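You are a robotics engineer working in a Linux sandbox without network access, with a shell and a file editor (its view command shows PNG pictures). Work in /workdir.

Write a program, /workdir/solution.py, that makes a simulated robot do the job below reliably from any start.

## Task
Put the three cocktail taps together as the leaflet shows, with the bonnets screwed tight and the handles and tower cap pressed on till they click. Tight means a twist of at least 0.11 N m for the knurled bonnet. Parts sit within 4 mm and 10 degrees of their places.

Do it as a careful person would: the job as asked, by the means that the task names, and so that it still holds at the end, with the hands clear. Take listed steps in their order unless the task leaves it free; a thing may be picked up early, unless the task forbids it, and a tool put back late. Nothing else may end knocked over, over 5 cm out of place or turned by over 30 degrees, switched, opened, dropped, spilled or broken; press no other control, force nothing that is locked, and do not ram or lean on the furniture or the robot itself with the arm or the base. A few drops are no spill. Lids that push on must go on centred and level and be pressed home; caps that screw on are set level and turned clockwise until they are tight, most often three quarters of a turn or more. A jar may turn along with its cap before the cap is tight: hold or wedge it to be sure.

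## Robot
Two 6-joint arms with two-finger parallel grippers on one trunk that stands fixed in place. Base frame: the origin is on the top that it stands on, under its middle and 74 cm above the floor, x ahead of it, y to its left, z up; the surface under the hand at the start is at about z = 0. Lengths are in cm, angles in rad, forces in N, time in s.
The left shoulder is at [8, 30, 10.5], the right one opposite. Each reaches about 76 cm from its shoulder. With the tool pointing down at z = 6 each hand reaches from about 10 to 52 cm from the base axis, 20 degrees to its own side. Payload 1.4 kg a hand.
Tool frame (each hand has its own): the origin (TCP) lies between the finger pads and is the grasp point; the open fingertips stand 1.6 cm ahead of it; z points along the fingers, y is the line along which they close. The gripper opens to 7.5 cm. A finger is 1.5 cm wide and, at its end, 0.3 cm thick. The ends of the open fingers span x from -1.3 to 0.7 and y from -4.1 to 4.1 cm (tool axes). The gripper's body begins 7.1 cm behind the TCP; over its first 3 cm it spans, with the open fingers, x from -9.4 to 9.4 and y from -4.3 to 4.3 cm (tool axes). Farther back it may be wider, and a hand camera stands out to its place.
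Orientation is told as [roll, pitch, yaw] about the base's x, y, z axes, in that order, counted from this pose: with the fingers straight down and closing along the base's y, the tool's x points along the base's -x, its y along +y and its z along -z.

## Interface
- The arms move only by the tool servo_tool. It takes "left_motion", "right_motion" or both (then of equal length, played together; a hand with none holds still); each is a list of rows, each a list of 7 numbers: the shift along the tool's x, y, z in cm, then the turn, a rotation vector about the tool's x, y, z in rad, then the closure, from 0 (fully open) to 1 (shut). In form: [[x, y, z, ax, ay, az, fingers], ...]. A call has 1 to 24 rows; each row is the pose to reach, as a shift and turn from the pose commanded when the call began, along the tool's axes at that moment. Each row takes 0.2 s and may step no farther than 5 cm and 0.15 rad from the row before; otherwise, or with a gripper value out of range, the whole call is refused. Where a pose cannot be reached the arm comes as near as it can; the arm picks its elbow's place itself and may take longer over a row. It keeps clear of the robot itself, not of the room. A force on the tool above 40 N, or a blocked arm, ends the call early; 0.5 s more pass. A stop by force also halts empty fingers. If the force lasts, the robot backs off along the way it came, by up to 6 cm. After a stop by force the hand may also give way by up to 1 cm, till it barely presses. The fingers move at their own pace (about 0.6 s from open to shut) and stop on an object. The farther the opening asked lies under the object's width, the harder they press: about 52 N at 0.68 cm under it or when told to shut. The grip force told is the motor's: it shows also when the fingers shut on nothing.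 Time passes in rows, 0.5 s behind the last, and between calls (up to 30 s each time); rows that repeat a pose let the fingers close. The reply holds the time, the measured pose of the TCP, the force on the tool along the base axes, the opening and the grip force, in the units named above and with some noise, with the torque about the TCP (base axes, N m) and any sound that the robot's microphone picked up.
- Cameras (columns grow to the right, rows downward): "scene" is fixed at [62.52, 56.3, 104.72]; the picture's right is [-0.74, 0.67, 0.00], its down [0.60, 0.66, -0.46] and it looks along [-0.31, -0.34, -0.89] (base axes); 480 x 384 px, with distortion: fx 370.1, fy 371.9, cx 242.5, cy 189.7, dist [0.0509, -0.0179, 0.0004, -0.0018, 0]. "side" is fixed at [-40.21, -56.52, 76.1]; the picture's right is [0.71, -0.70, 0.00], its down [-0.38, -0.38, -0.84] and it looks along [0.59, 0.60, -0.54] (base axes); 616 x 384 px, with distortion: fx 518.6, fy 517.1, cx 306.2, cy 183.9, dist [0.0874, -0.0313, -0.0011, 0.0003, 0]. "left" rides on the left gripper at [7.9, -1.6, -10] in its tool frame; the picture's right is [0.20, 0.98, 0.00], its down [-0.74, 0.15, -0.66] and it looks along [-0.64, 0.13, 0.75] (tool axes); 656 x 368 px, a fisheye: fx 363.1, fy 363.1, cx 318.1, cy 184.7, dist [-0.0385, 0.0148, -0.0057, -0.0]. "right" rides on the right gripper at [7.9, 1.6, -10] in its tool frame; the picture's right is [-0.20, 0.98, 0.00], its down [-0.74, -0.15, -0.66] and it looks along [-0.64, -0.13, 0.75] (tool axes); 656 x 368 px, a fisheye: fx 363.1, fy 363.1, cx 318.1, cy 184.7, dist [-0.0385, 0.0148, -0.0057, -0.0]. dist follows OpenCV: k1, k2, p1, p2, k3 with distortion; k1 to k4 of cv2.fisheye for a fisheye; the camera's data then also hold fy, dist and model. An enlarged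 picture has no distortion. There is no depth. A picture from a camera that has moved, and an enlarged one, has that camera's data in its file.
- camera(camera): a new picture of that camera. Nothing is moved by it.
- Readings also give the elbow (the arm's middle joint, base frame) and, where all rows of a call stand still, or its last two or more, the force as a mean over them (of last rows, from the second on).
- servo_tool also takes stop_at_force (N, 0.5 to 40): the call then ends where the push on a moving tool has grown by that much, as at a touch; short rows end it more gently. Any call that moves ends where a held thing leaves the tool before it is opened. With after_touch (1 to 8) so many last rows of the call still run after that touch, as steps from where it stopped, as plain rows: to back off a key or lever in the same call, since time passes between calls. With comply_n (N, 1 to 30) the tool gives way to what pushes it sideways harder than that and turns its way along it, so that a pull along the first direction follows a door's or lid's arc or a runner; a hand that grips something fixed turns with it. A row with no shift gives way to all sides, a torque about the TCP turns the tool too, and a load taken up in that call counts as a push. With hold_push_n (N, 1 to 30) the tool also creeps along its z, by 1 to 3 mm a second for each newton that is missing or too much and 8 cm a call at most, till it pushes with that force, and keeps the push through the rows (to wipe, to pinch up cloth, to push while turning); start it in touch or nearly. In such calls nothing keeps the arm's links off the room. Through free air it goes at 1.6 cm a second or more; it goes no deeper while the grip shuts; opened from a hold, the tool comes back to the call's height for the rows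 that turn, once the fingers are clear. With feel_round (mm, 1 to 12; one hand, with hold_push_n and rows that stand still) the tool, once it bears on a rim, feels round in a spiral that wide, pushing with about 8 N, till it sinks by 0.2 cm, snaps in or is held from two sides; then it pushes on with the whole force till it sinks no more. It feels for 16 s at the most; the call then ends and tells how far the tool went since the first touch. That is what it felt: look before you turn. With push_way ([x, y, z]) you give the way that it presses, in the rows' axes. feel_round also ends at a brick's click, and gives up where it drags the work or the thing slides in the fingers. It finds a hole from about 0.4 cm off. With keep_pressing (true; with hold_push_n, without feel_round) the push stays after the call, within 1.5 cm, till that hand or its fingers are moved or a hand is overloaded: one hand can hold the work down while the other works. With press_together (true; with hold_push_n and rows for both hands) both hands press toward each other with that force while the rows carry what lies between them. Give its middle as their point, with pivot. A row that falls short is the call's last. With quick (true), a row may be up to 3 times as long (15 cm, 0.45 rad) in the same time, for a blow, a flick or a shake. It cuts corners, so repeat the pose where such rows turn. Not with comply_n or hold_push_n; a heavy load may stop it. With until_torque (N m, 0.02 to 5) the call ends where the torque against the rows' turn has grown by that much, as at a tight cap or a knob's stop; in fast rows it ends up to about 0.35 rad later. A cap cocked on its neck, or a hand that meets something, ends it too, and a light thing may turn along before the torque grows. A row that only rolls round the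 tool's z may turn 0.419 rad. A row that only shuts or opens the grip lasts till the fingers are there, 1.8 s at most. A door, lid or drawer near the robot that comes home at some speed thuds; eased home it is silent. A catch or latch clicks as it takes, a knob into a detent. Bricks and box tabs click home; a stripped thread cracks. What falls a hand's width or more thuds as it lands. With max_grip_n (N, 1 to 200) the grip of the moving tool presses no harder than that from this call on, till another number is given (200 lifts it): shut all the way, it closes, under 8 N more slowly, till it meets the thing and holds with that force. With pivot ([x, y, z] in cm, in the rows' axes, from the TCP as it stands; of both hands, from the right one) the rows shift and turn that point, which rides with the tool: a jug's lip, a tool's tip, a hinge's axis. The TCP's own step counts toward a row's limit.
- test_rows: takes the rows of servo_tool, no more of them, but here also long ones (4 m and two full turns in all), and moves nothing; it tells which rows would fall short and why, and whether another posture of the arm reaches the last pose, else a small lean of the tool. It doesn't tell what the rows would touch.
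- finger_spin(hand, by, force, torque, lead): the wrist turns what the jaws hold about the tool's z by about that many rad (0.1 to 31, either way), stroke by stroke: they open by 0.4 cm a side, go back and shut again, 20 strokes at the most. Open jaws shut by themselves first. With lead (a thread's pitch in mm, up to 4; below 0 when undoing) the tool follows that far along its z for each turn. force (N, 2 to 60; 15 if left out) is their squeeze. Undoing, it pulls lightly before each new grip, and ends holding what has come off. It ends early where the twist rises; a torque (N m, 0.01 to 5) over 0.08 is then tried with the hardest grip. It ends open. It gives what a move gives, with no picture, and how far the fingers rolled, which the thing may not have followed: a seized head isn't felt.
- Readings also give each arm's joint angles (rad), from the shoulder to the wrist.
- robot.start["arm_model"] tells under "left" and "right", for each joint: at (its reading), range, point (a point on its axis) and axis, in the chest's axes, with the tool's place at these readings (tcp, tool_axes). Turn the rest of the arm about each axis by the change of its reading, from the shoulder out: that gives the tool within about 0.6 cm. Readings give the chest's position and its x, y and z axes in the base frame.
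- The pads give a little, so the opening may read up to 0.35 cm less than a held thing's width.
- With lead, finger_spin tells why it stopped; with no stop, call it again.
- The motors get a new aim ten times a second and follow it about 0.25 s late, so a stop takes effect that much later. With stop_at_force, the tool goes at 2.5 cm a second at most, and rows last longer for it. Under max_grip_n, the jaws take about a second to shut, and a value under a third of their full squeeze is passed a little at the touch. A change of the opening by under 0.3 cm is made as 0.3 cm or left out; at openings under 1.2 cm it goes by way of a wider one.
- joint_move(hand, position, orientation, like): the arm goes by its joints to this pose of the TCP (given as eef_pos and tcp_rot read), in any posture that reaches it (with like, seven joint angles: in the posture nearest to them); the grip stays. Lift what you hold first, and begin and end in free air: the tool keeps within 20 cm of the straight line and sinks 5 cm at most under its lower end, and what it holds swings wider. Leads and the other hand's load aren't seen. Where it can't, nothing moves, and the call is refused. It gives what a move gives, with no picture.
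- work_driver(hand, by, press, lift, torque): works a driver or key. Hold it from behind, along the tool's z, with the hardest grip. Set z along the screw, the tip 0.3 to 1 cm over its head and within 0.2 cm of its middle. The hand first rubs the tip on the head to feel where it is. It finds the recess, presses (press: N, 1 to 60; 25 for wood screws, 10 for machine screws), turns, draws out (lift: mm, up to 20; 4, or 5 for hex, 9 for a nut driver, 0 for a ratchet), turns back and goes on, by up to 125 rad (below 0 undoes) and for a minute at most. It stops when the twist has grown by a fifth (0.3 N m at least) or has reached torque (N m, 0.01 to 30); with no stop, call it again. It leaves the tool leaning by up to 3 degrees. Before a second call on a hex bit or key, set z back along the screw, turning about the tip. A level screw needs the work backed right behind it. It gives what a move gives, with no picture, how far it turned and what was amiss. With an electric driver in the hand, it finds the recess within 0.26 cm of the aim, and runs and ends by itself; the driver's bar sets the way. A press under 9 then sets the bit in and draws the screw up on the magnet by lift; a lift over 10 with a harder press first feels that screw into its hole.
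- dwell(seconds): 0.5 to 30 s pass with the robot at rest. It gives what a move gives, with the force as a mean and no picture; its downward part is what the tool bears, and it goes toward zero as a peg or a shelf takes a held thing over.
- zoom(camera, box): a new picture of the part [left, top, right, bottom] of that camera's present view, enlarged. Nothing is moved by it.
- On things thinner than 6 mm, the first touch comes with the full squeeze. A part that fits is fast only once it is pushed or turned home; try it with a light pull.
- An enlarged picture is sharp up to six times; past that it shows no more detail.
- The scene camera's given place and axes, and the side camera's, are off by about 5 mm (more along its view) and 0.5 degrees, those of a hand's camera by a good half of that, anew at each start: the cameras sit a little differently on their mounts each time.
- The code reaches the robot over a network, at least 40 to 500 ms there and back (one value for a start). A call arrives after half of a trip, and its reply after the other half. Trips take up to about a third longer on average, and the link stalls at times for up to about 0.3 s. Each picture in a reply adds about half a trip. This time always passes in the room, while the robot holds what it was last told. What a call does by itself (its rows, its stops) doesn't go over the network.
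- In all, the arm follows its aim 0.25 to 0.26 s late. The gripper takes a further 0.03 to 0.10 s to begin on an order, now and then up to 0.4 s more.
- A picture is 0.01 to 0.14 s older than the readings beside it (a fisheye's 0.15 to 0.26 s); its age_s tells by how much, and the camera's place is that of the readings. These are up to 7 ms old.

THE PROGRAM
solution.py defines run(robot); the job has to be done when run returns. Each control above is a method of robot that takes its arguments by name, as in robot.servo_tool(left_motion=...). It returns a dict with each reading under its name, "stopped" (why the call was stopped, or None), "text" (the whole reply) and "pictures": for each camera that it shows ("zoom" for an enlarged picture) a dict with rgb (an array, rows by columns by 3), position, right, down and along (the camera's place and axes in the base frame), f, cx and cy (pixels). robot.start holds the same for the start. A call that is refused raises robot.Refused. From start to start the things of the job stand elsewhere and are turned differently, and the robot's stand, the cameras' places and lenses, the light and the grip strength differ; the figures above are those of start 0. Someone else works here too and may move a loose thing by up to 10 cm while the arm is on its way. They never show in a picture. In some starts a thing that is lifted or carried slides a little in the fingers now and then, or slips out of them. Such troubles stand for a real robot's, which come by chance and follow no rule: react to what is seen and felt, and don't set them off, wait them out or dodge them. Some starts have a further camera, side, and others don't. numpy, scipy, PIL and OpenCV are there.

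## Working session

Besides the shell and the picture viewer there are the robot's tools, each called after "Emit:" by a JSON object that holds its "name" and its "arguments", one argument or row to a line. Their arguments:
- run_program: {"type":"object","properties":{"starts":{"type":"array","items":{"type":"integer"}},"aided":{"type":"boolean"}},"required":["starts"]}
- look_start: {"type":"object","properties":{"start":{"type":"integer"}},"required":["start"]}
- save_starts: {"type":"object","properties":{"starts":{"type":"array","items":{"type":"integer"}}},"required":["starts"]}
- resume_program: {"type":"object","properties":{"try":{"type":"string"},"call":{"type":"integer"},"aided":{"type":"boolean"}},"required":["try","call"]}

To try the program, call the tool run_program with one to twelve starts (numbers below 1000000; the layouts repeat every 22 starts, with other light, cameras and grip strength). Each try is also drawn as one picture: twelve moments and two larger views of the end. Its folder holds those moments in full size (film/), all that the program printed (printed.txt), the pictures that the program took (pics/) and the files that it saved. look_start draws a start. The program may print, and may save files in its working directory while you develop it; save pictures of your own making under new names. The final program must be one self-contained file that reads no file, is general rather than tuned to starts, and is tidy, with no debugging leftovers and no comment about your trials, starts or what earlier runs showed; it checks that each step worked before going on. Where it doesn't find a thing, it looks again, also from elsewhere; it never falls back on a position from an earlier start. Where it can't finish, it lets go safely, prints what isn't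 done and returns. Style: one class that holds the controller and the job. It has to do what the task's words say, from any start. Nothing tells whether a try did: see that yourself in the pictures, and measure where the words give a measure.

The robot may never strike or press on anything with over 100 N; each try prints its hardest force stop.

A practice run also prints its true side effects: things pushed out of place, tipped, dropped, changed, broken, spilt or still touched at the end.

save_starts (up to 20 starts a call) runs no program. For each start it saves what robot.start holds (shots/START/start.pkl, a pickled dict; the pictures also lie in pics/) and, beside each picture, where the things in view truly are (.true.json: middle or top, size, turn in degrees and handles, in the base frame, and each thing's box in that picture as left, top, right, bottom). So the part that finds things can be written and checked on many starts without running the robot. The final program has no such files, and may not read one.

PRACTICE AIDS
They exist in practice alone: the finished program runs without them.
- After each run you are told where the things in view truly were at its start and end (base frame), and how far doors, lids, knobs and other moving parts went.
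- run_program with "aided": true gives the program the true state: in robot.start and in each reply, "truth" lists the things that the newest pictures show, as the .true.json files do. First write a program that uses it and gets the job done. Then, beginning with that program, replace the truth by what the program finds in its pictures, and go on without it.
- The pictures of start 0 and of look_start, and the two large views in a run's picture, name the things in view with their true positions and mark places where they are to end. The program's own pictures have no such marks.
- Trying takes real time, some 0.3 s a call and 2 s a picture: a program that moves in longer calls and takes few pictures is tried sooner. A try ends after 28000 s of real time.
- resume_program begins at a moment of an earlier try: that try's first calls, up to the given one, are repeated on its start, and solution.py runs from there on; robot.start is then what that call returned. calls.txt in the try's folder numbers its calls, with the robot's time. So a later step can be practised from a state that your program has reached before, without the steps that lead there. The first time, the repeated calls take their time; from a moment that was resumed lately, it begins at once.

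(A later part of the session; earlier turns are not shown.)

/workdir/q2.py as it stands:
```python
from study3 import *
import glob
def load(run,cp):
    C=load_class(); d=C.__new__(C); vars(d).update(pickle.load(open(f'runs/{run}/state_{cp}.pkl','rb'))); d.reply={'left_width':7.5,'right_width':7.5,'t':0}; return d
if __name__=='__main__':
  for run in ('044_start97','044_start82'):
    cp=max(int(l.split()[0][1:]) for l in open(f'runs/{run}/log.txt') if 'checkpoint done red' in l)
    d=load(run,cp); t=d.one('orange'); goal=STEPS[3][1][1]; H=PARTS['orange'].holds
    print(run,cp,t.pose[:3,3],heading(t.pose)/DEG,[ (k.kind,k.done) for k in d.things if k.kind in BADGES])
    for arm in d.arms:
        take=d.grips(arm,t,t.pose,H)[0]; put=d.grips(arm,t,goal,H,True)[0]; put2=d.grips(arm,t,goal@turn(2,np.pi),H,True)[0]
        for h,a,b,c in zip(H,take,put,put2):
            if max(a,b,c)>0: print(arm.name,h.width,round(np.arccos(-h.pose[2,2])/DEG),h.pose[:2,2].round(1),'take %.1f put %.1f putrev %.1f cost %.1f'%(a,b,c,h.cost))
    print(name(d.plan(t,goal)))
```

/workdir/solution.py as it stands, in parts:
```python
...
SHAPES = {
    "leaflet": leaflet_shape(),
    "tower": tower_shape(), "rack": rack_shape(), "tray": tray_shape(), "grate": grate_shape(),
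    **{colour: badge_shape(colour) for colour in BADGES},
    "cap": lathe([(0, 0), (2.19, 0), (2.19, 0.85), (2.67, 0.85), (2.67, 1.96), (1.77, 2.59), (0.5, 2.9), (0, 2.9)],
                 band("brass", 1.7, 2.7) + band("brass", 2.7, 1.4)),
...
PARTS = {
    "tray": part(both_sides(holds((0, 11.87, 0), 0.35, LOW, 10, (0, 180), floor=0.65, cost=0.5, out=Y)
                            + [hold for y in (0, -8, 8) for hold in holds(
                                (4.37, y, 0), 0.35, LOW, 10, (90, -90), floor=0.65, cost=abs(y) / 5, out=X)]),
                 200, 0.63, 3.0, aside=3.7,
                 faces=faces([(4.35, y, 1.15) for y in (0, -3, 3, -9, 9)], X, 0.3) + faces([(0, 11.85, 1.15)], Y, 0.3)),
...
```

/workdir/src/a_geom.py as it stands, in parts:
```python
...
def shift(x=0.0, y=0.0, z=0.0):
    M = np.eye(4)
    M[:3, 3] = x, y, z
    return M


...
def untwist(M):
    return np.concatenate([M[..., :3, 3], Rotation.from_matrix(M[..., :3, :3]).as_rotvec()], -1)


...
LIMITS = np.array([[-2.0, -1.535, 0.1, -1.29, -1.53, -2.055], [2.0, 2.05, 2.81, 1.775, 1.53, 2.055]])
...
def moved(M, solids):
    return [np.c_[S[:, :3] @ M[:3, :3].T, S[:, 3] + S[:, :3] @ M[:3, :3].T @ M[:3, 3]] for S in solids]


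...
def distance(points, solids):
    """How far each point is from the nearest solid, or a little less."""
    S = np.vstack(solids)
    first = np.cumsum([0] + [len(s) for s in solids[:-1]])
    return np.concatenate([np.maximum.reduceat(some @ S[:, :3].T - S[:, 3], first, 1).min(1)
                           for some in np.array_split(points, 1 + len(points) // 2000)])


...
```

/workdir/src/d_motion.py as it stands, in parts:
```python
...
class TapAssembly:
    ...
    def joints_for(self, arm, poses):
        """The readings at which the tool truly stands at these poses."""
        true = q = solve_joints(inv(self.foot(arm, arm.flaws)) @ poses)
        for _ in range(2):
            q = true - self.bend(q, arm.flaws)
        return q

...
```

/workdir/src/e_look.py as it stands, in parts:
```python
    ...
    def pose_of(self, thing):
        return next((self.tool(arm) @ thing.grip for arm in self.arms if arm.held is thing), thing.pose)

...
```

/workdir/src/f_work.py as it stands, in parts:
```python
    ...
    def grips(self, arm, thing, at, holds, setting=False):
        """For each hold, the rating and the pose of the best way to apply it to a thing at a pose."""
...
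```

```bash
cd /workdir && cat > q6.py <<'E'
from q2 import *
d=load('046_start119',473)
p=np.array([[-2.6,-19.6,19.7]])
for t in d.things:
    print(t.kind,t.pose[:3,3].round(1),distance(p,moved(d.pose_of(t),SHAPES[t.kind].solids)).round(1))
E
OMP_NUM_THREADS=1 python3 q6.py | head -8; grep -n "^def distance" -A8 src/a_geom.py; grep -n "def use" -A14 src/e_look.py; cat devrun.py | head -150
```

```text
tower [0. 0. 0.] [8.8]
leaflet [14.3 36.5  0. ] [34.4]
rack [  9.6 -26.6   0. ] [17.]
grate [-12.   0.   1.] [17.]
tray [-12.    0.    0.6] [16.9]
cap [ 0.  0. 19.] [2.4]
bush [ -7.6 -24.2   0. ] [18.7]
bonnet [-25.1 -27.7   0. ] [22.1]
243:def distance(points, solids):
244-    """How far each point is from the nearest solid, or a little less."""
245-    S = np.vstack(solids)
246-    first = np.cumsum([0] + [len(s) for s in solids[:-1]])
247-    return np.concatenate([np.maximum.reduceat(some @ S[:, :3].T - S[:, 3], first, 1).min(1)
248-                           for some in np.array_split(points, 1 + len(points) // 2000)])
249-
250-
251-def hidden(points, eye, solids, slack=0.04):
58:    def use(self, arm):
59-        """Takes the other arm out of the way."""
60-        for other in self.arms:
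61-            if other is not arm and np.abs(self.joints(other) - self.parking(other)).max() > 0.1:
62-                self.travel(other, self.parking(other))
63-                other.drift = np.eye(4)
64-
65-    def find_tower(self):
66-        """Sets the world frame on the tower, as the room's cameras show it."""
67-        views, tower = [self.zoom(camera, 0, 999) for camera in self.cameras], SHAPES["tower"]
68-        poses = [shift(x, y) @ turn(2, a * DEG) for x in (25, 55) for y in (-30, 0, 30) for a in range(0, 360, 12)]
69-        close = [search(tower, [M @ turn(2, a * DEG) for a in range(-9, 10, 3)], views, square(2.5, 0.5), 0.5)[0]
70-                 for _, M, _ in search(tower, poses, views, square(15, 1.5), 1.5, 4, 6)]
71-        M = max(close, key=lambda found: found[0])[1]
72-        seen = [fit(tower, M, [view], [1, 1, 0.7, 0.01, 0.01, 0.03], (3, 2, 1, 0.8)) for view in views]

import pickle,time,traceback
np.set_printoptions(suppress=True,precision=2,linewidth=200)
class Proxy:
    def __init__(s,r): s.r=r; s.start=r.start; s.Refused=r.Refused; s.log=[]; s.n=0
    def __getattr__(s,name):
        def f(**kw):
            r=getattr(s.r,name)(**kw); s.n+=1
            s.log.append((s.n,name,kw,{k:v for k,v in r.items() if k!='pictures'})); return r
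        return f
_fit=fit; FITS=[]
def fit(s,M,views,*a,**k):
    r=_fit(s,M,views,*a,**k)
    FITS.append(dict(n=getattr(views[0],'n',None),s=s,M0=M,M=r.pose,match=r.match,count=r.count,C=views[0].pose.copy(),screens=views[0].screens,who=sys._getframe(1).f_code.co_name)); return r
_track=track
def track(s,poses,view,*a,**k):
    n=len(FITS); r=_track(s,poses,view,*a,**k); del FITS[n:]; who=sys._getframe(1).f_code.co_name
    FITS.append(dict(n=getattr(view,'n',None),s=s,M0=poses[0],M=r.pose,match=r.match,count=r.count,C=view.pose.copy(),screens=view.screens,who=who))
    M0=poses[0]@a[2]; M=r.pose@a[2]
    if DEV and who!='inspect': DEV[0].say(who,'match',r.match,r.count,'moved mm',((M[:3,3]-M0[:3,3])*10).round(1),'deg',(untwist(M@inv(M0))[3:]/DEG).round(1))
    return r
import sys
DEV=[]; STATE=None
class Dev(TapAssembly):
    def __init__(s,robot):
        s.px=Proxy(robot); s.out=open('log.txt','w'); s.snaps=[]; s.t0=time.time()
        if STATE:
            import glob
            f=glob.glob('/workdir/runs/%s*/state_%d.pkl'%STATE)[0]
            s.doubts=[]; vars(s).update(pickle.load(open(f,'rb'))); [vars(t).setdefault('shoves',[]) for t in s.things]; s.robot=s.px; s.px.n=STATE[1]; s.call('dwell',seconds=.5)
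        else: super().__init__(s.px)
    def truth(s,name):
        T=[t for t in next(e[3]['truth'] for e in s.px.log[::-1] if e[3].get('truth')) if name in t['name']]
        return [(s.stand@shift(*t['centre'][:2],t['foot_top_z'][0])@turn(2,(t['yaw']+90)*DEG),t) for t in T]
    drop=False; carrying=None
    def travel(s,arm,goal):
        s.carrying=arm if arm.held else None
        try: super().travel(arm,goal)
        finally: s.carrying=None
    def shove(s,thing,goal):
        t=time.time(); s.say('SHOVE',thing.kind,thing.pose[:3,3]); super().shove(thing,goal); s.say('shoved',thing.pose[:3,3],heading(thing.pose)/DEG,round(time.time()-t),*s.tr(thing))
    def find_again(s,thing):
        t=time.time(); s.say('FIND',thing.kind)
        try: super().find_again(thing)
        finally: s.say('FOUND' if not thing.lost else 'NOTFOUND',thing.kind,round(time.time()-t),*(() if thing.pose is None else (apply(inv(s.stand),middle_of(thing.kind,thing.pose)),'tilt',np.arccos(thing.pose[2,2])/DEG,*s.tr(thing))))
    def call(s,name,**kw):
        if s.drop and s.carrying and name=='servo_tool':
            arm=s.carrying; key=arm.name+'_motion'; s.drop=False; rows=kw[key]
            k=int(s.random.integers(4,10) if s.random.random()<.75 else s.random.integers(4,max(len(rows)-2,5))); rows=[list(r) for r in rows[:k]]
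            for r in rows[-2:]: r[6]=max(0.,1-(arm.held.hold.width+1.5)/7.5)
            super().call(name,**{key:rows}); s.say('DROP',arm.held.kind,k,s.pose_of(arm.held)[:3,3]); kw={key:[[0.]*6+[1.]]*5}
        r=super().call(name,**kw)
        if name!='zoom':
            r['text']=r['text'].replace('the force on the tool changed by as much as was asked','FORCE').replace("; the commanded pose now lies on the row's line, as far along as the tool got",'')
            x=[l for l in r['text'].split('\n') if not l.startswith(('left_','right_','chest','t:','head','stops so')) and 'joints allow' not in l]
            if x: s.say('   >',{k:v for k,v in kw.items() if 'motion' not in k and k!='push_way'},x)
        return r
    def off(s,arm,pose,tag=''):
        T=s.tool(arm); s.say(tag,'off mm',((T[:3,3]-pose[:3,3])*10).round(1),'deg',(untwist(T@inv(pose))[3:]/DEG).round(1),'F',s.reply[arm.name+'_wrist_force'],'T',s.reply[arm.name+'_ft_torque'],'w',s.reply[arm.name+'_width'],s.reply[arm.name+'_gripper_force'])
    def approach(s,arm,pose,heights,tolerance):
        super().approach(arm,pose,heights,tolerance)
        if len(heights)>1: s.off(arm,shift(z=heights[-1])@pose,'approach')
    def say(s,*a):
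        print(f"[{s.px.n} {s.reply['t']:.0f}s]",*[np.round(x,2) if isinstance(x,(float,np.floating)) else x for x in a],file=s.out); s.out.flush()
    def snap(s,arm,point,half):
        v=super().snap(arm,point,half); v.n=s.px.n
        s.snaps.append(dict(n=v.n,hand=arm.name,joints=v.joints,eye=arm.eye,flaws=arm.flaws,stand=s.stand,held=arm.held and (arm.held.kind,arm.held.grip))); return v
    def zoom(s,*a):
        v=super().zoom(*a); v.n=s.px.n; return v
    def inspect(s,camera,thing,*a):
        r=super().inspect(camera,thing,*a); s.say('INSPECT',thing.kind,camera.name,'sure' if r.sure else 'no','match',r.match,'paint',r.paint,'share',r.share,'own',r.own,'n',r.count,'at',r.pose[:3,3],heading(r.pose)/DEG,'tilt',np.arccos(r.pose[2,2])/DEG); return r
    def tr(s,thing):
        T=next((e[3]['truth'] for e in s.px.log[::-1] if e[3].get('truth')),[]); p=apply(inv(s.stand)@s.pose_of(thing),BOUNDS[thing.kind].mean(0))
        T=[t for t in T if NAMES[next(k for k in NAMES if k in t['name'])]==thing.kind]
        if T: t=min(T,key=lambda t:norm(t['centre']-p)); return 'true',t['centre'],t['foot_top_z'],t['yaw'],t['tilt']
        return ('?',)
    def fetch(s,arm,thing,hold):
        s.say('fetch',thing.kind,arm.name,'tilt',np.arccos(-hold.pose[2,2])/DEG,'w',hold.width,hold.out); super().fetch(arm,thing,hold); s.off(arm,s.tool(arm),'lifted')
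    def release(s,arm,pose):
        t=arm.held; s.off(arm,pose@inv(t.grip),'release'); s.say('   ',*s.tr(t)); super().release(arm,pose)
    def press_home(s,thing):
        s.pressing=thing
        try: super().press_home(thing)
        finally: s.pressing=None; s.say('pressed',*s.tr(thing))
    def slide(s,arm,goal,*a,**k):
        r=super().slide(arm,goal,*a,**k)
        if k.get('stop_at_force',99)<=10 and arm.held: s.off(arm,goal,'  low'); s.say('       ',*s.tr(arm.held))
        return r
    def shift_aim(s,arm,old,new):
        r=super().shift_aim(arm,old,new); s.say('   push',s.tool(arm)[:3,3],s.tool(arm)[:3,2],s.reply[arm.name+'_wrist_force'],*s.tr(s.pressing)); return r
    def sight_place(s,arm,*a):
        super().sight_place(arm,*a)
        if arm.held and arm.held.kind not in FLAT: s.say('CROSS',arm.held.kind,arm.name,'hand',apply(inv(s.stand)@s.pose_of(arm.held),BOUNDS[arm.held.kind].mean(0)),'z',s.tool(arm)[:2,2],*s.tr(arm.held))
    def stroke(s,arm,poses,axis):
        r=super().stroke(arm,poses,axis); s.say('   stroke',len(poses),r,s.reply[arm.name+'_ft_torque'],*s.tr(Record(kind='bonnet',pose=shift(*s.tool(arm)[:3,3])))); return r
    def reach_for(s,arm,thing,pose,opening):
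        if opening==0: s.say('  prod',arm.name,apply(pose,1.5*Z),'z',pose[:3,2])
        return super().reach_for(arm,thing,pose,opening)
    def route(s,arm,a,b):
        t=time.time(); p=super().route(arm,a,b); L=norm(np.diff(p,axis=0)*LEVERS,axis=1).sum(); D=norm((b-a)*LEVERS)
        if arm.held:
            P=s.frames(arm,spaced(p,3))[6]@arm.held.grip; s.say('carry',arm.held.kind,round(D),round(L),'top',P[:,2,3].max(),'tilt',np.arccos(P[:,2,2].min())/DEG,'cpu',round(time.time()-t,1))
        elif L>D+50 or time.time()-t>8: s.say('detour',arm.name,round(D),round(L),len(p),round(time.time()-t,1))
        return p
    def nudge(s,thing,goal):
        a=thing.pose.copy(); s.say('nudge',goal); r=super().nudge(thing,goal); s.say('nudged',r,(thing.pose-a)[:3,3],heading(inv(a)@thing.pose)/DEG); return r
    def sight_long(s,thing,goal):
        r=super().sight_long(thing,goal); s.say('SEEN',thing.kind,r,thing.pose[:3,3],'up',thing.pose[:2,2]/DEG,'yaw',heading(thing.pose)/DEG,*s.tr(thing)); return r
    def sight_on_tower(s,arm,thing):
        r=super().sight_on_tower(arm,thing); s.say('SEEN',thing.kind,r,thing.pose[:3,3],(untwist(thing.pose)[3:]/DEG).round(1),'tilt',np.arccos(thing.pose[2,2])/DEG,*s.tr(thing)); return r
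    def scan(s,view,thing,count):
        r=super().scan(view,thing,count); s.say('SCAN' if thing.fell else 'scan',view.n,view.camera.name,thing.kind,len(r)); return r
    def report(s,e):
        if type(e) is not RuntimeError: s.say(traceback.format_exc())
        s.say('SETBACK',e,*(s.tr(s.piece) if s.piece else ())); print(s.px.n,e); s.checkpoint('setback')
    def learn(s,arm,view,seen,truly,doubt):
        super().learn(arm,view,seen,truly,doubt); s.say('learn',arm.name,seen.match,untwist(inv(truly)@seen.pose)*np.r_[1,1,1,[1/DEG]*3])
    def dump(s):
        arms=[{k:v for k,v in vars(a).items() if k!='lens'} for a in s.arms]
        pickle.dump(dict(log=s.px.log,fits=FITS,snaps=s.snaps,arms=arms,stand=s.stand,things=s.things),open('log.pkl','wb'))
    def checkpoint(s,tag):
        st={k:v for k,v in vars(s).items() if k not in('robot','px','out','snaps','t0','reply','persist')}
        pickle.dump(st,open(f'state_{s.px.n}.pkl','wb')); s.say('checkpoint',tag,round(time.time()-s.t0))
def run(robot):
    d=Dev(robot); DEV.append(d)
    try: experiment(d)
    except Exception: d.say(traceback.format_exc()); print(traceback.format_exc()[-600:])
    d.dump(); print('calls',d.px.n,'real',round(time.time()-d.t0))
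NAMES={'drip tray':'tray','drip grate':'grate','negroni':'red','spritz':'orange','mojito':'green','lever':'lever','bush':'bush','bonnet':'bonnet','handle':'handle','cap':'cap'}
def tower_truth(d,zmin=15):
    T=next(e[3]['truth'] for e in d.px.log[::-1] if e[3].get('truth'))
    d.say('TRUTH',[(t['name'].split()[-1],t['centre'],t['foot_top_z'],t['yaw'],t['tilt']) for t in T if t['centre'][2]>zmin])
def pick_of(d,kind,i=0): return [t for t in d.things if t.kind==kind and t.pose[2,3]<10][i]
def carry(d,thing,goal):
    arm,hold=d.choose_grip(thing,goal); d.say(thing.kind,arm.name,np.arccos(-hold[2,2])/DEG)
    d.fetch(arm,thing,hold); d.off(arm,d.tool(arm),'lifted'); d.checkpoint('held')
    pose=d.hover(arm,goal); d.checkpoint('over'); return arm,pose
```

```bash
cd /workdir && grep -h -B7 -A6 "SETBACK a pose is out of" runs/04[4-6]_*/log.txt | cut -c1-170 | grep -v "s\]  *true\|checkpoint" | head -90; grep -c "SETBACK a pose is out of" runs/04*/log.txt | grep -v ":0"
```

```text
[1981 7092s] approach off mm [-0.   0.7 -0.4] deg [-0.1  0.2  0.2] F [-0.9, 1.4, 0.4] T [0.02, 0.02, 0.02] w 5.08 0.0
[1983 7097s] lifted off mm [0. 0. 0.] deg [ 0. -0. -0.] F [0.9, -1.1, -1.6] T [-0.01, -0.05, -0.04] w 2.74 37.8
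[1983 7097s] carry bonnet 53 61 top 28.49 tilt 6.52 cpu 4.8
[1985 7106s] measure_grip match 0.64 386 moved mm [-2.2 -2.2 -0.4] deg [ 3.3 -0.7  0.5]
[1987 7108s] sight_place match 0.46 238 moved mm [2.1 2.7 8.5] deg [ 0.8  0.1 -0.4]
[1987 7108s] SETBACK the tower does not show as it should true [57.8, 1.0, 23.5] [22.3, 24.7] -139.0 3
[1987 7108s] SETBACK a pose is out of the left arm's reach true [57.8, 1.0, 23.5] [22.3, 24.7] -139.0 3
[1987 7108s] carry bonnet 56 79 top 24.39 tilt 91.59 cpu 2.9
[1990 7122s]   low off mm [-1.7 -1.4  2.5] deg [ 0.1  0.4 -0.2] F [1.0, 0.2, 3.8] T [-0.02, 0.0, 0.03] w 2.74 38.1
[1990 7122s] release off mm [-1.7 -1.4 -0.5] deg [ 0.1  0.4 -0.2] F [1.0, 0.2, 3.8] T [-0.02, 0.0, 0.03] w 2.74 38.1
--
[909 1996s] pressed true [29.3, 10.5, 25.0] [20.9, 29.1] -20.0 0
[909 1996s] STEP handle [-10.03  -7.8   20.9 ]
[909 1996s] fetch handle right tilt 35.0 w 2.36 [0. 0. 0.]
[912 2003s] INSPECT handle right sure match 0.8 paint 0.6 share 1.0 own 0.77 n 236 at [  8.59 -37.47   1.38] 5.87 tilt 0.45
[915 2009s] approach off mm [-0.1  0.2 -1.3] deg [-0.1  0.  -0.1] F [2.0, 0.2, 0.8] T [-0.01, 0.02, 0.06] w 4.58 0.1
[917 2013s] lifted off mm [0. 0. 0.] deg [ 0.  0. -0.] F [0.5, -0.9, -1.5] T [0.01, -0.05, 0.01] w 2.28 51.0
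[917 2013s] SETBACK a pose is out of the right arm's reach true [29.3, 10.5, 25.0] [20.9, 29.1] -20.0 0
[917 2013s] SETBACK a pose is out of the right arm's reach true [29.3, 10.5, 25.0] [20.9, 29.1] -20.0 0
[917 2013s] carry handle 47 47 top 5.52 tilt 6.27 cpu 0.0
[919 2019s]    > {'stop_at_force': 10} ['stopped in row 8 (right hand): FORCE']
[919 2019s]   low off mm [-1.7  0.2 16.1] deg [-0.  -0.1  0.1] F [-1.0, -1.0, -0.2] T [-0.02, 0.02, -0.02] w 2.28 51.3
[919 2019s] release off mm [-1.7  0.2 13.1] deg [-0.  -0.1  0.1] F [-1.0, -1.0, -0.2] T [-0.02, 0.02, -0.02] w 2.28 51.3
--
[337 885s] INSPECT orange left sure match 0.82 paint 1.0 share 0.8 own 0.7 n 187 at [  1.05 -32.92   1.56] -0.78 tilt 0.25
[341 892s] approach off mm [ 0.2 -0.  -1.3] deg [ 0.1 -0.1  0.1] F [-1.3, 2.8, -0.5] T [0.02, 0.0, -0.02] w 6.29 0.1
[343 896s] lifted off mm [0. 0. 0.] deg [-0. -0.  0.] F [-0.5, 0.9, -2.1] T [-0.05, -0.01, -0.04] w 4.86 33.9
[343 896s] carry orange 77 81 top 24.17 tilt 1.04 cpu 1.5
[345 901s] measure_grip match 0.81 236 moved mm [ 0.5 -0.1 -1.1] deg [ 1.7 -4.4 -1.2]
[347 904s] sight_place match 0.74 302 moved mm [2.4 2.9 4.5] deg [ 0.2 -0.3 -0. ]
[347 904s] CROSS orange left hand [42.84 -4.6  24.27] z [ 0.74 -0.  ] true [42.4, -4.3, 24.3] [21.0, 27.6] -180.0 2
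[347 904s] SETBACK a pose is out of the left arm's reach true [42.4, -4.3, 24.3] [21.0, 27.6] -180.0 2
[347 904s] SETBACK a pose is out of the left arm's reach true [42.4, -4.3, 24.3] [21.0, 27.6] -180.0 2
[347 904s] carry orange 97 99 top 22.53 tilt 2.83 cpu 2.0
[349 915s]    > {'stop_at_force': 10} ['stopped in row 15 (left hand): FORCE']
[349 915s]   low off mm [1.7 0.3 3.1] deg [-0.3 -1.2  0.3] F [0.2, 1.2, -0.1] T [-0.07, 0.0, 0.01] w 4.86 34.4
[349 915s] release off mm [1.7 0.3 0.1] deg [-0.3 -1.2  0.3] F [0.2, 1.2, -0.1] T [-0.07, 0.0, 0.01] w 4.86 34.4
--
[823 1829s] pressed true [29.3, 10.6, 25.0] [20.9, 29.1] -19.0 0
[823 1829s] STEP handle [-10.03  -7.8   20.9 ]
[823 1829s] fetch handle right tilt 35.0 w 2.36 [0. 0. 0.]
[826 1835s] INSPECT handle right sure match 0.78 paint 0.74 share 1.0 own 0.69 n 236 at [  8.62 -37.45   1.41] 5.66 tilt 0.37
[829 1841s] approach off mm [-0.6 -0.3 -0.4] deg [ 0.  -0.  -0.1] F [0.3, 0.8, 0.3] T [0.02, 0.05, 0.0] w 4.51 0.0
[831 1845s] lifted off mm [0. 0. 0.] deg [ 0. -0. -0.] F [0.5, 1.2, -2.1] T [0.01, -0.02, 0.0] w 2.3 50.4
[831 1845s] SETBACK a pose is out of the right arm's reach true [29.3, 10.6, 25.0] [20.9, 29.1] -19.0 0
[831 1845s] SETBACK a pose is out of the right arm's reach true [29.3, 10.6, 25.0] [20.9, 29.1] -19.0 0
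[831 1845s] carry handle 48 48 top 5.67 tilt 5.63 cpu 0.0
[833 1852s]    > {'stop_at_force': 10} ['stopped in row 13 (right hand): FORCE']
[833 1852s]   low off mm [-0.9 -0.7  2.8] deg [ 0.4  0.4 -0. ] F [-1.9, 1.1, 2.2] T [-0.06, 0.03, 0.01] w 2.3 50.9
[833 1852s] release off mm [-0.9 -0.7 -0.2] deg [ 0.4  0.4 -0. ] F [-1.9, 1.1, 2.2] T [-0.06, 0.03, 0.01] w 2.3 50.9
runs/040_start88/log.txt:2
runs/040_start92/log.txt:4
runs/044_start97/log.txt:1
runs/045_start21/log.txt:2
runs/046_start104/log.txt:2
runs/046_start131/log.txt:2
```

```bash
cd /workdir && ls runs/046_start131 runs/046_start104 | grep state | tr '\n' ' '; cat > q6.py <<'E'
from q2 import *
np.set_printoptions(suppress=True,precision=2,linewidth=200)
for run,cp,i in (('046_start131',831,1),('046_start104',347,0)):
    d=load(run,cp); arm=d.arms[i]; t=arm.held; place=t.move.place
    print(run,t.move.value,place[:3,3],arm.drift[:3,3],arm.barred)
    print('grip dev',untwist(t.hold.pose@t.grip))
    r,P=d.grips(arm,t,place,[t.hold],True); print(r)
    pl=P[0]@inv(t.hold.pose); pose=pl@inv(t.grip)
    for z in (0,1,2,PARTS[t.kind].lift): print(z,d.joints_for(arm,shift(z=z)@pose),d.joints_for(arm,shift(z=z)@P[0]))
    print(LIMITS)
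E
OMP_NUM_THREADS=1 python3 q6.py
```

```text
state_1024.pkl state_1058.pkl state_126.pkl state_257.pkl state_292.pkl state_335.pkl state_347.pkl state_381.pkl state_404.pkl state_428.pkl state_464.pkl state_655.pkl state_706.pkl state_729.pkl state_748.pkl state_75.pkl state_771.pkl state_793.pkl state_884.pkl state_990.pkl state_140.pkl state_178.pkl state_236.pkl state_283.pkl state_291.pkl state_304.pkl state_327.pkl state_350.pkl state_373.pkl state_463.pkl state_484.pkl state_505.pkl state_528.pkl state_548.pkl state_571.pkl state_62.pkl state_678.pkl state_789.pkl state_823.pkl state_831.pkl state_872.pkl 046_start131 3.8437477057682656 [-10.03  -7.8   20.9 ] [0. 0. 0.] []
grip dev [ 0.06  0.03  0.04 -0.    0.    0.  ]
[-9.]
0 [1.09 0.58 0.2  2.04 0.54 0.97] [1.09 0.6  0.18 2.05 0.54 0.97]
1 [nan nan nan nan nan nan] [nan nan nan nan nan nan]
2 [nan nan nan nan nan nan] [nan nan nan nan nan nan]
4.0 [nan nan nan nan nan nan] [nan nan nan nan nan nan]
[[-2.   -1.53  0.1  -1.29 -1.53 -2.06]
 [ 2.    2.05  2.81  1.77  1.53  2.06]]
046_start104 1.451485215648976 [-4.79 -7.8  18.6 ] [-0.34 -0.35 -0.49] [array([-0.6 ,  0.77,  0.11,  1.65,  0.68,  0.75])]
grip dev [ 0.23  0.07 -0.03  0.03 -0.08 -0.02]
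[-9.]
0 [-0.61  0.69  0.34  1.52  0.65  0.74] [-0.59  0.57  0.6   1.33  0.71  0.75]
1 [-0.61  0.79  0.12  1.65  0.65  0.74] [-0.59  0.6   0.5   1.39  0.71  0.75]
2 [nan nan nan nan nan nan] [-0.59  0.64  0.39  1.47  0.71  0.75]
3.6 [nan nan nan nan nan nan] [nan nan nan nan nan nan]
[[-2.   -1.53  0.1  -1.29 -1.53 -2.06]
 [ 2.    2.05  2.81  1.77  1.53  2.06]]
```

```bash
cd /workdir && for k in lever handle bush bonnet cap; do echo -n "$k: "; grep -h -A2 "\] fetch $k" runs/04[1-6]_*/log.txt | grep "INSPECT $k" | awk '{print $8}' | sort -n | head -12 | tr '\n' ' '; grep -h -A2 "\] fetch $k" runs/04[1-6]_*/log.txt | grep -c "INSPECT $k"; done; cat dev.py | head -60; grep -n "^def search" -A36 src/b_vision.py; grep -n "^def evidence" -A5 src/b_vision.py; grep -n "^def levelled" -A5 src/a_geom.py; cat ed.py
```

```text
lever: 0.2 0.2 0.46 0.58 0.59 0.6 0.61 0.62 0.62 0.62 0.63 0.63 31
handle: 0.77 0.77 0.77 0.78 0.78 0.78 0.78 0.78 0.78 0.78 0.78 0.79 30
bush: 0.67 0.68 0.69 0.69 0.7 0.7 0.7 0.7 0.71 0.71 0.71 0.72 35
bonnet: 0.56 0.56 0.57 0.58 0.59 0.61 0.61 0.61 0.63 0.63 0.64 0.65 35
cap: 0.7 0.74 0.76 0.76 0.76 0.76 0.77 0.77 0.77 0.79 10
import json,re,pickle,glob,sys,time
import numpy as np, cv2
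np.set_printoptions(suppress=True,precision=3,linewidth=190)
def params(): return json.load(open('/workdir/params.json'))
def subst(src,par,nd=3): return re.sub(r'\$(\w+)',lambda m:repr(round(float(par[m.group(1)]),nd)),src)
def source(f): return open('/workdir/src/'+f).read()
exec(source('a_geom.py')+source('b_vision.py'))
def shapes(par=None):
    g=dict(globals()); exec(subst(source('c_shapes.py'),par or params(),6),g); return g
exec(subst(source('c_shapes.py'),params()))
from tile import tile
def draw(s,M,view,im=None,k=1,col=(0,255,0),gamma=.7,spacing=5):
    if im is None: im=cv2.resize((255*(np.clip(view.rgb[:,:,::-1],0,255)/255)**gamma).astype(np.uint8),None,fx=k,fy=k,interpolation=cv2.INTER_CUBIC)
    for p in outline(s,M,view,spacing)[2]: cv2.circle(im,tuple(np.round(((p+.5)*k-.5)*16).astype(int)),14,col,-1,cv2.LINE_AA,4)
    return im
def pinhole(p,f=None,size=None):
    """remap a start picture to a pinhole one"""
    H,W=p['rgb'].shape[:2]; f=f or p['f']; w,h=size or (W,H); K=np.array([[p['f'],0,p['cx']],[0,p.get('fy',p['f']),p['cy']],[0,0,1]]); N=np.array([[f,0,w/2],[0,f,h/2],[0,0,1]])
    if p.get('model')=='fisheye': m=cv2.fisheye.initUndistortRectifyMap(K,np.array(p['dist']),np.eye(3),N,(w,h),cv2.CV_32FC1)
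    else: m=cv2.initUndistortRectifyMap(K,np.array(p.get('dist',[0.]*5)),np.eye(3),N,(w,h),cv2.CV_32FC1)
    return dict(p,rgb=cv2.remap(np.ascontiguousarray(p['rgb']),*m,cv2.INTER_CUBIC,borderMode=cv2.BORDER_REPLICATE),f=f,cx=w/2,cy=h/2)
def refine(groups,free,sched=(3,3,2,2,1.5,1.5,1,1,.8,.8),pw=20,save=True):
    """groups: Records with M, items=[(maker(g)->shape, view)], spread, pivot(optional)"""
    par=params(); n=len(free)
    for G in groups: G.M0=G.M.copy(); G.pivot=getattr(G,'pivot',np.eye(4))
    for sg in sched:
        g0=shapes(par); gs=[shapes({**par,f:par[f]+1e-4}) for f in free]
        A=np.zeros((n,n)); b=np.zeros(n); keep=[]
        for G in groups:
            rows=[]
            for mk,v in G.items:
                s=mk(g0); P,Q,uv,nr=outline(s,G.M,v,5); N=inv(v.pose)@G.M; eye=inv(N)[:3,3]; step=5*norm(eye)/v.f
                if not len(P): continue
                P0=edges(s,eye,step)[0]; idx=np.array([np.argmin(np.abs(P0-p).sum(1)) for p in P])
                g=v.f/Q[:,2:]*np.c_[nr,-(nr*Q[:,:2]).sum(1)/Q[:,2]]@N[:3,:3]; Jp=np.zeros((len(P),n))
                for j,gg in enumerate(gs):
                    P1=edges(mk(gg),eye,step)[0]
                    if P1.shape==P0.shape: Jp[:,j]=((P1-P0)[idx]*g).sum(1)/1e-4
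                Jp[np.abs(Jp)>2e3]=0; g=g@G.pivot[:3,:3]
                off,w=edge_peaks(v,uv,nr,int(3*sg+2)); a=w*np.exp(-.5*(off/sg)**2); tot=a.sum(1)
                rows.append(np.c_[g,np.cross(apply(inv(G.pivot),P),g),tot/(tot+.15),(a*off).sum(1)/(tot+1e-9),Jp])
            r=np.vstack(rows); Jm,W,tgt,Jp=r[:,:6],r[:,6],r[:,7],r[:,8:]; G.match=W.mean()
            pr=np.diag(np.square(2/np.array(G.spread))); sofar=untwist(inv(G.M0@G.pivot)@G.M@G.pivot)
            Hm=inv(Jm.T@(Jm*W[:,None])+pr); B=Jm.T@(Jp*W[:,None]); gm=Jm.T@(W*tgt)*1.3-pr@sofar
            A+=Jp.T@(Jp*W[:,None])-B.T@Hm@B; b+=Jp.T@(W*tgt)*1.3-B.T@Hm@gm; keep.append((Hm,B,gm))
        x=np.linalg.solve(A+pw*np.eye(n),b)
        for f,d in zip(free,x): par[f]=round(par[f]+float(d),4)
        for G,(Hm,B,gm) in zip(groups,keep): G.M=G.M@G.pivot@twist(Hm@(gm-B@x))@inv(G.pivot)
    print({k:round(par[k],3) for k in free}); print(np.round([G.match for G in groups],2))
    if save: json.dump(par,open('/workdir/params.json','w'))
    return shapes(par)
def setp(**kw):
    p=params(); p.update(kw); json.dump(p,open('/workdir/params.json','w'))
def base_of(h): return shift(6,30*SIDE[h])
def grid(r,step,dims=2):
    a=np.arange(-r,r+1e-6,step); return np.array([(x,y,0) for x in a for y in a])
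def coarse(s,M,v,r=3,step=.4,yaws=(0,),depths=(0,)):
    """shift across the view"""
    best=(-9,M); d=apply(M,(0,0,0))-v.pose[:3,3]; d/=norm(d); u=np.cross(d,v.pose[:3,0]); u/=norm(u); off=grid(r,step)@np.array([u,np.cross(d,u),d])
    for a in yaws:
276:def search(s, poses, views, offsets, step, count=1, apart=3.0, allowed=None, mark=0 * X):
277-    """The best places of a shape, shifted from any of the poses by any of the offsets: (score, place, pose)."""
278-    table = np.array([scores(s, M, views, offsets, step) for M in poses])
279-    places = np.array([apply(M, mark) + offsets for M in poses])
280-    if allowed:
281-        table[~allowed(places.reshape(-1, 3)).reshape(table.shape)] = -9
282-    found = []
283-    while len(found) < count and table.max() > -9:
284-        i, j = np.unravel_index(table.argmax(), table.shape)
285-        found.append((table[i, j], shift(*offsets[j]) @ poses[i], poses[i]))
286-        table[norm(places - places[i, j], axis=2) < apart] = -9
287-    return found
288-
289-
290-def evidence(seen):
291-    return (seen.match - 0.45) * seen.count
292-
293-
294-def on_edge(view, uv, normal, width):
295-    """How surely the picture has an edge through each of the pixels, across its normal."""
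296-    offset, weight = edge_peaks(view, uv, normal, 4)
297-    total = (weight * np.exp(-0.5 * (offset / width) ** 2)).sum(1)
298-    return total / (total + 0.15)
299-
300-
301-def judged(s, seen, view):
302-    """A fit with how well its colours agree, how much of the shape shows, and the share of its edges
303-    that are its own: that are found, and do not run on past its ends like those of something longer."""
304-    whole = len(outline(s, seen.pose, altered(view, screens=[]), 5, clip=False)[0])
305-    _, Q, uv, normal = outline(s, seen.pose, view, 5)
306-    own = 0.0
307-    if len(uv) > 11:
308-        tangent, past = normal[:, ::-1] * [1, -1], 0.3 * view.f / norm(Q.mean(0))
309-        along = tangent @ uv.T - (tangent * uv).sum(1, keepdims=True)
310-        onward = [on_edge(view, uv + tangent * far[:, None], normal, 1.5)
311-                  for far in (along.max(1) + past, along.min(1) - past)]
312-        own = (on_edge(view, uv, normal, 0.9) * (1 - np.maximum(*onward))).mean()
290:def evidence(seen):
291-    return (seen.match - 0.45) * seen.count
292-
293-
294-def on_edge(view, uv, normal, width):
295-    """How surely the picture has an edge through each of the pixels, across its normal."""
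67:def levelled(M, z):
68-    """The upright pose at height z that is nearest to M."""
69-    return shift(M[0, 3], M[1, 3], z) @ turn(2, heading(M))
70-
71-
72-def pointing(tilt, yaw):
def sub(f,*pairs):
    f='/workdir/'+f; s=open(f).read()
    for a,b in pairs:
        assert s.count(a)==1,(a,s.count(a)); s=s.replace(a,b)
    open(f,'w').write(s)
def swap(f,start,end,new):
    f='/workdir/'+f; s=open(f).read(); assert s.count(start)==1,(start,s.count(start)); i=s.index(start); j=s.index(end,i+len(start)) if end else len(s)
    open(f,'w').write(s[:i]+new+s[j:])
```

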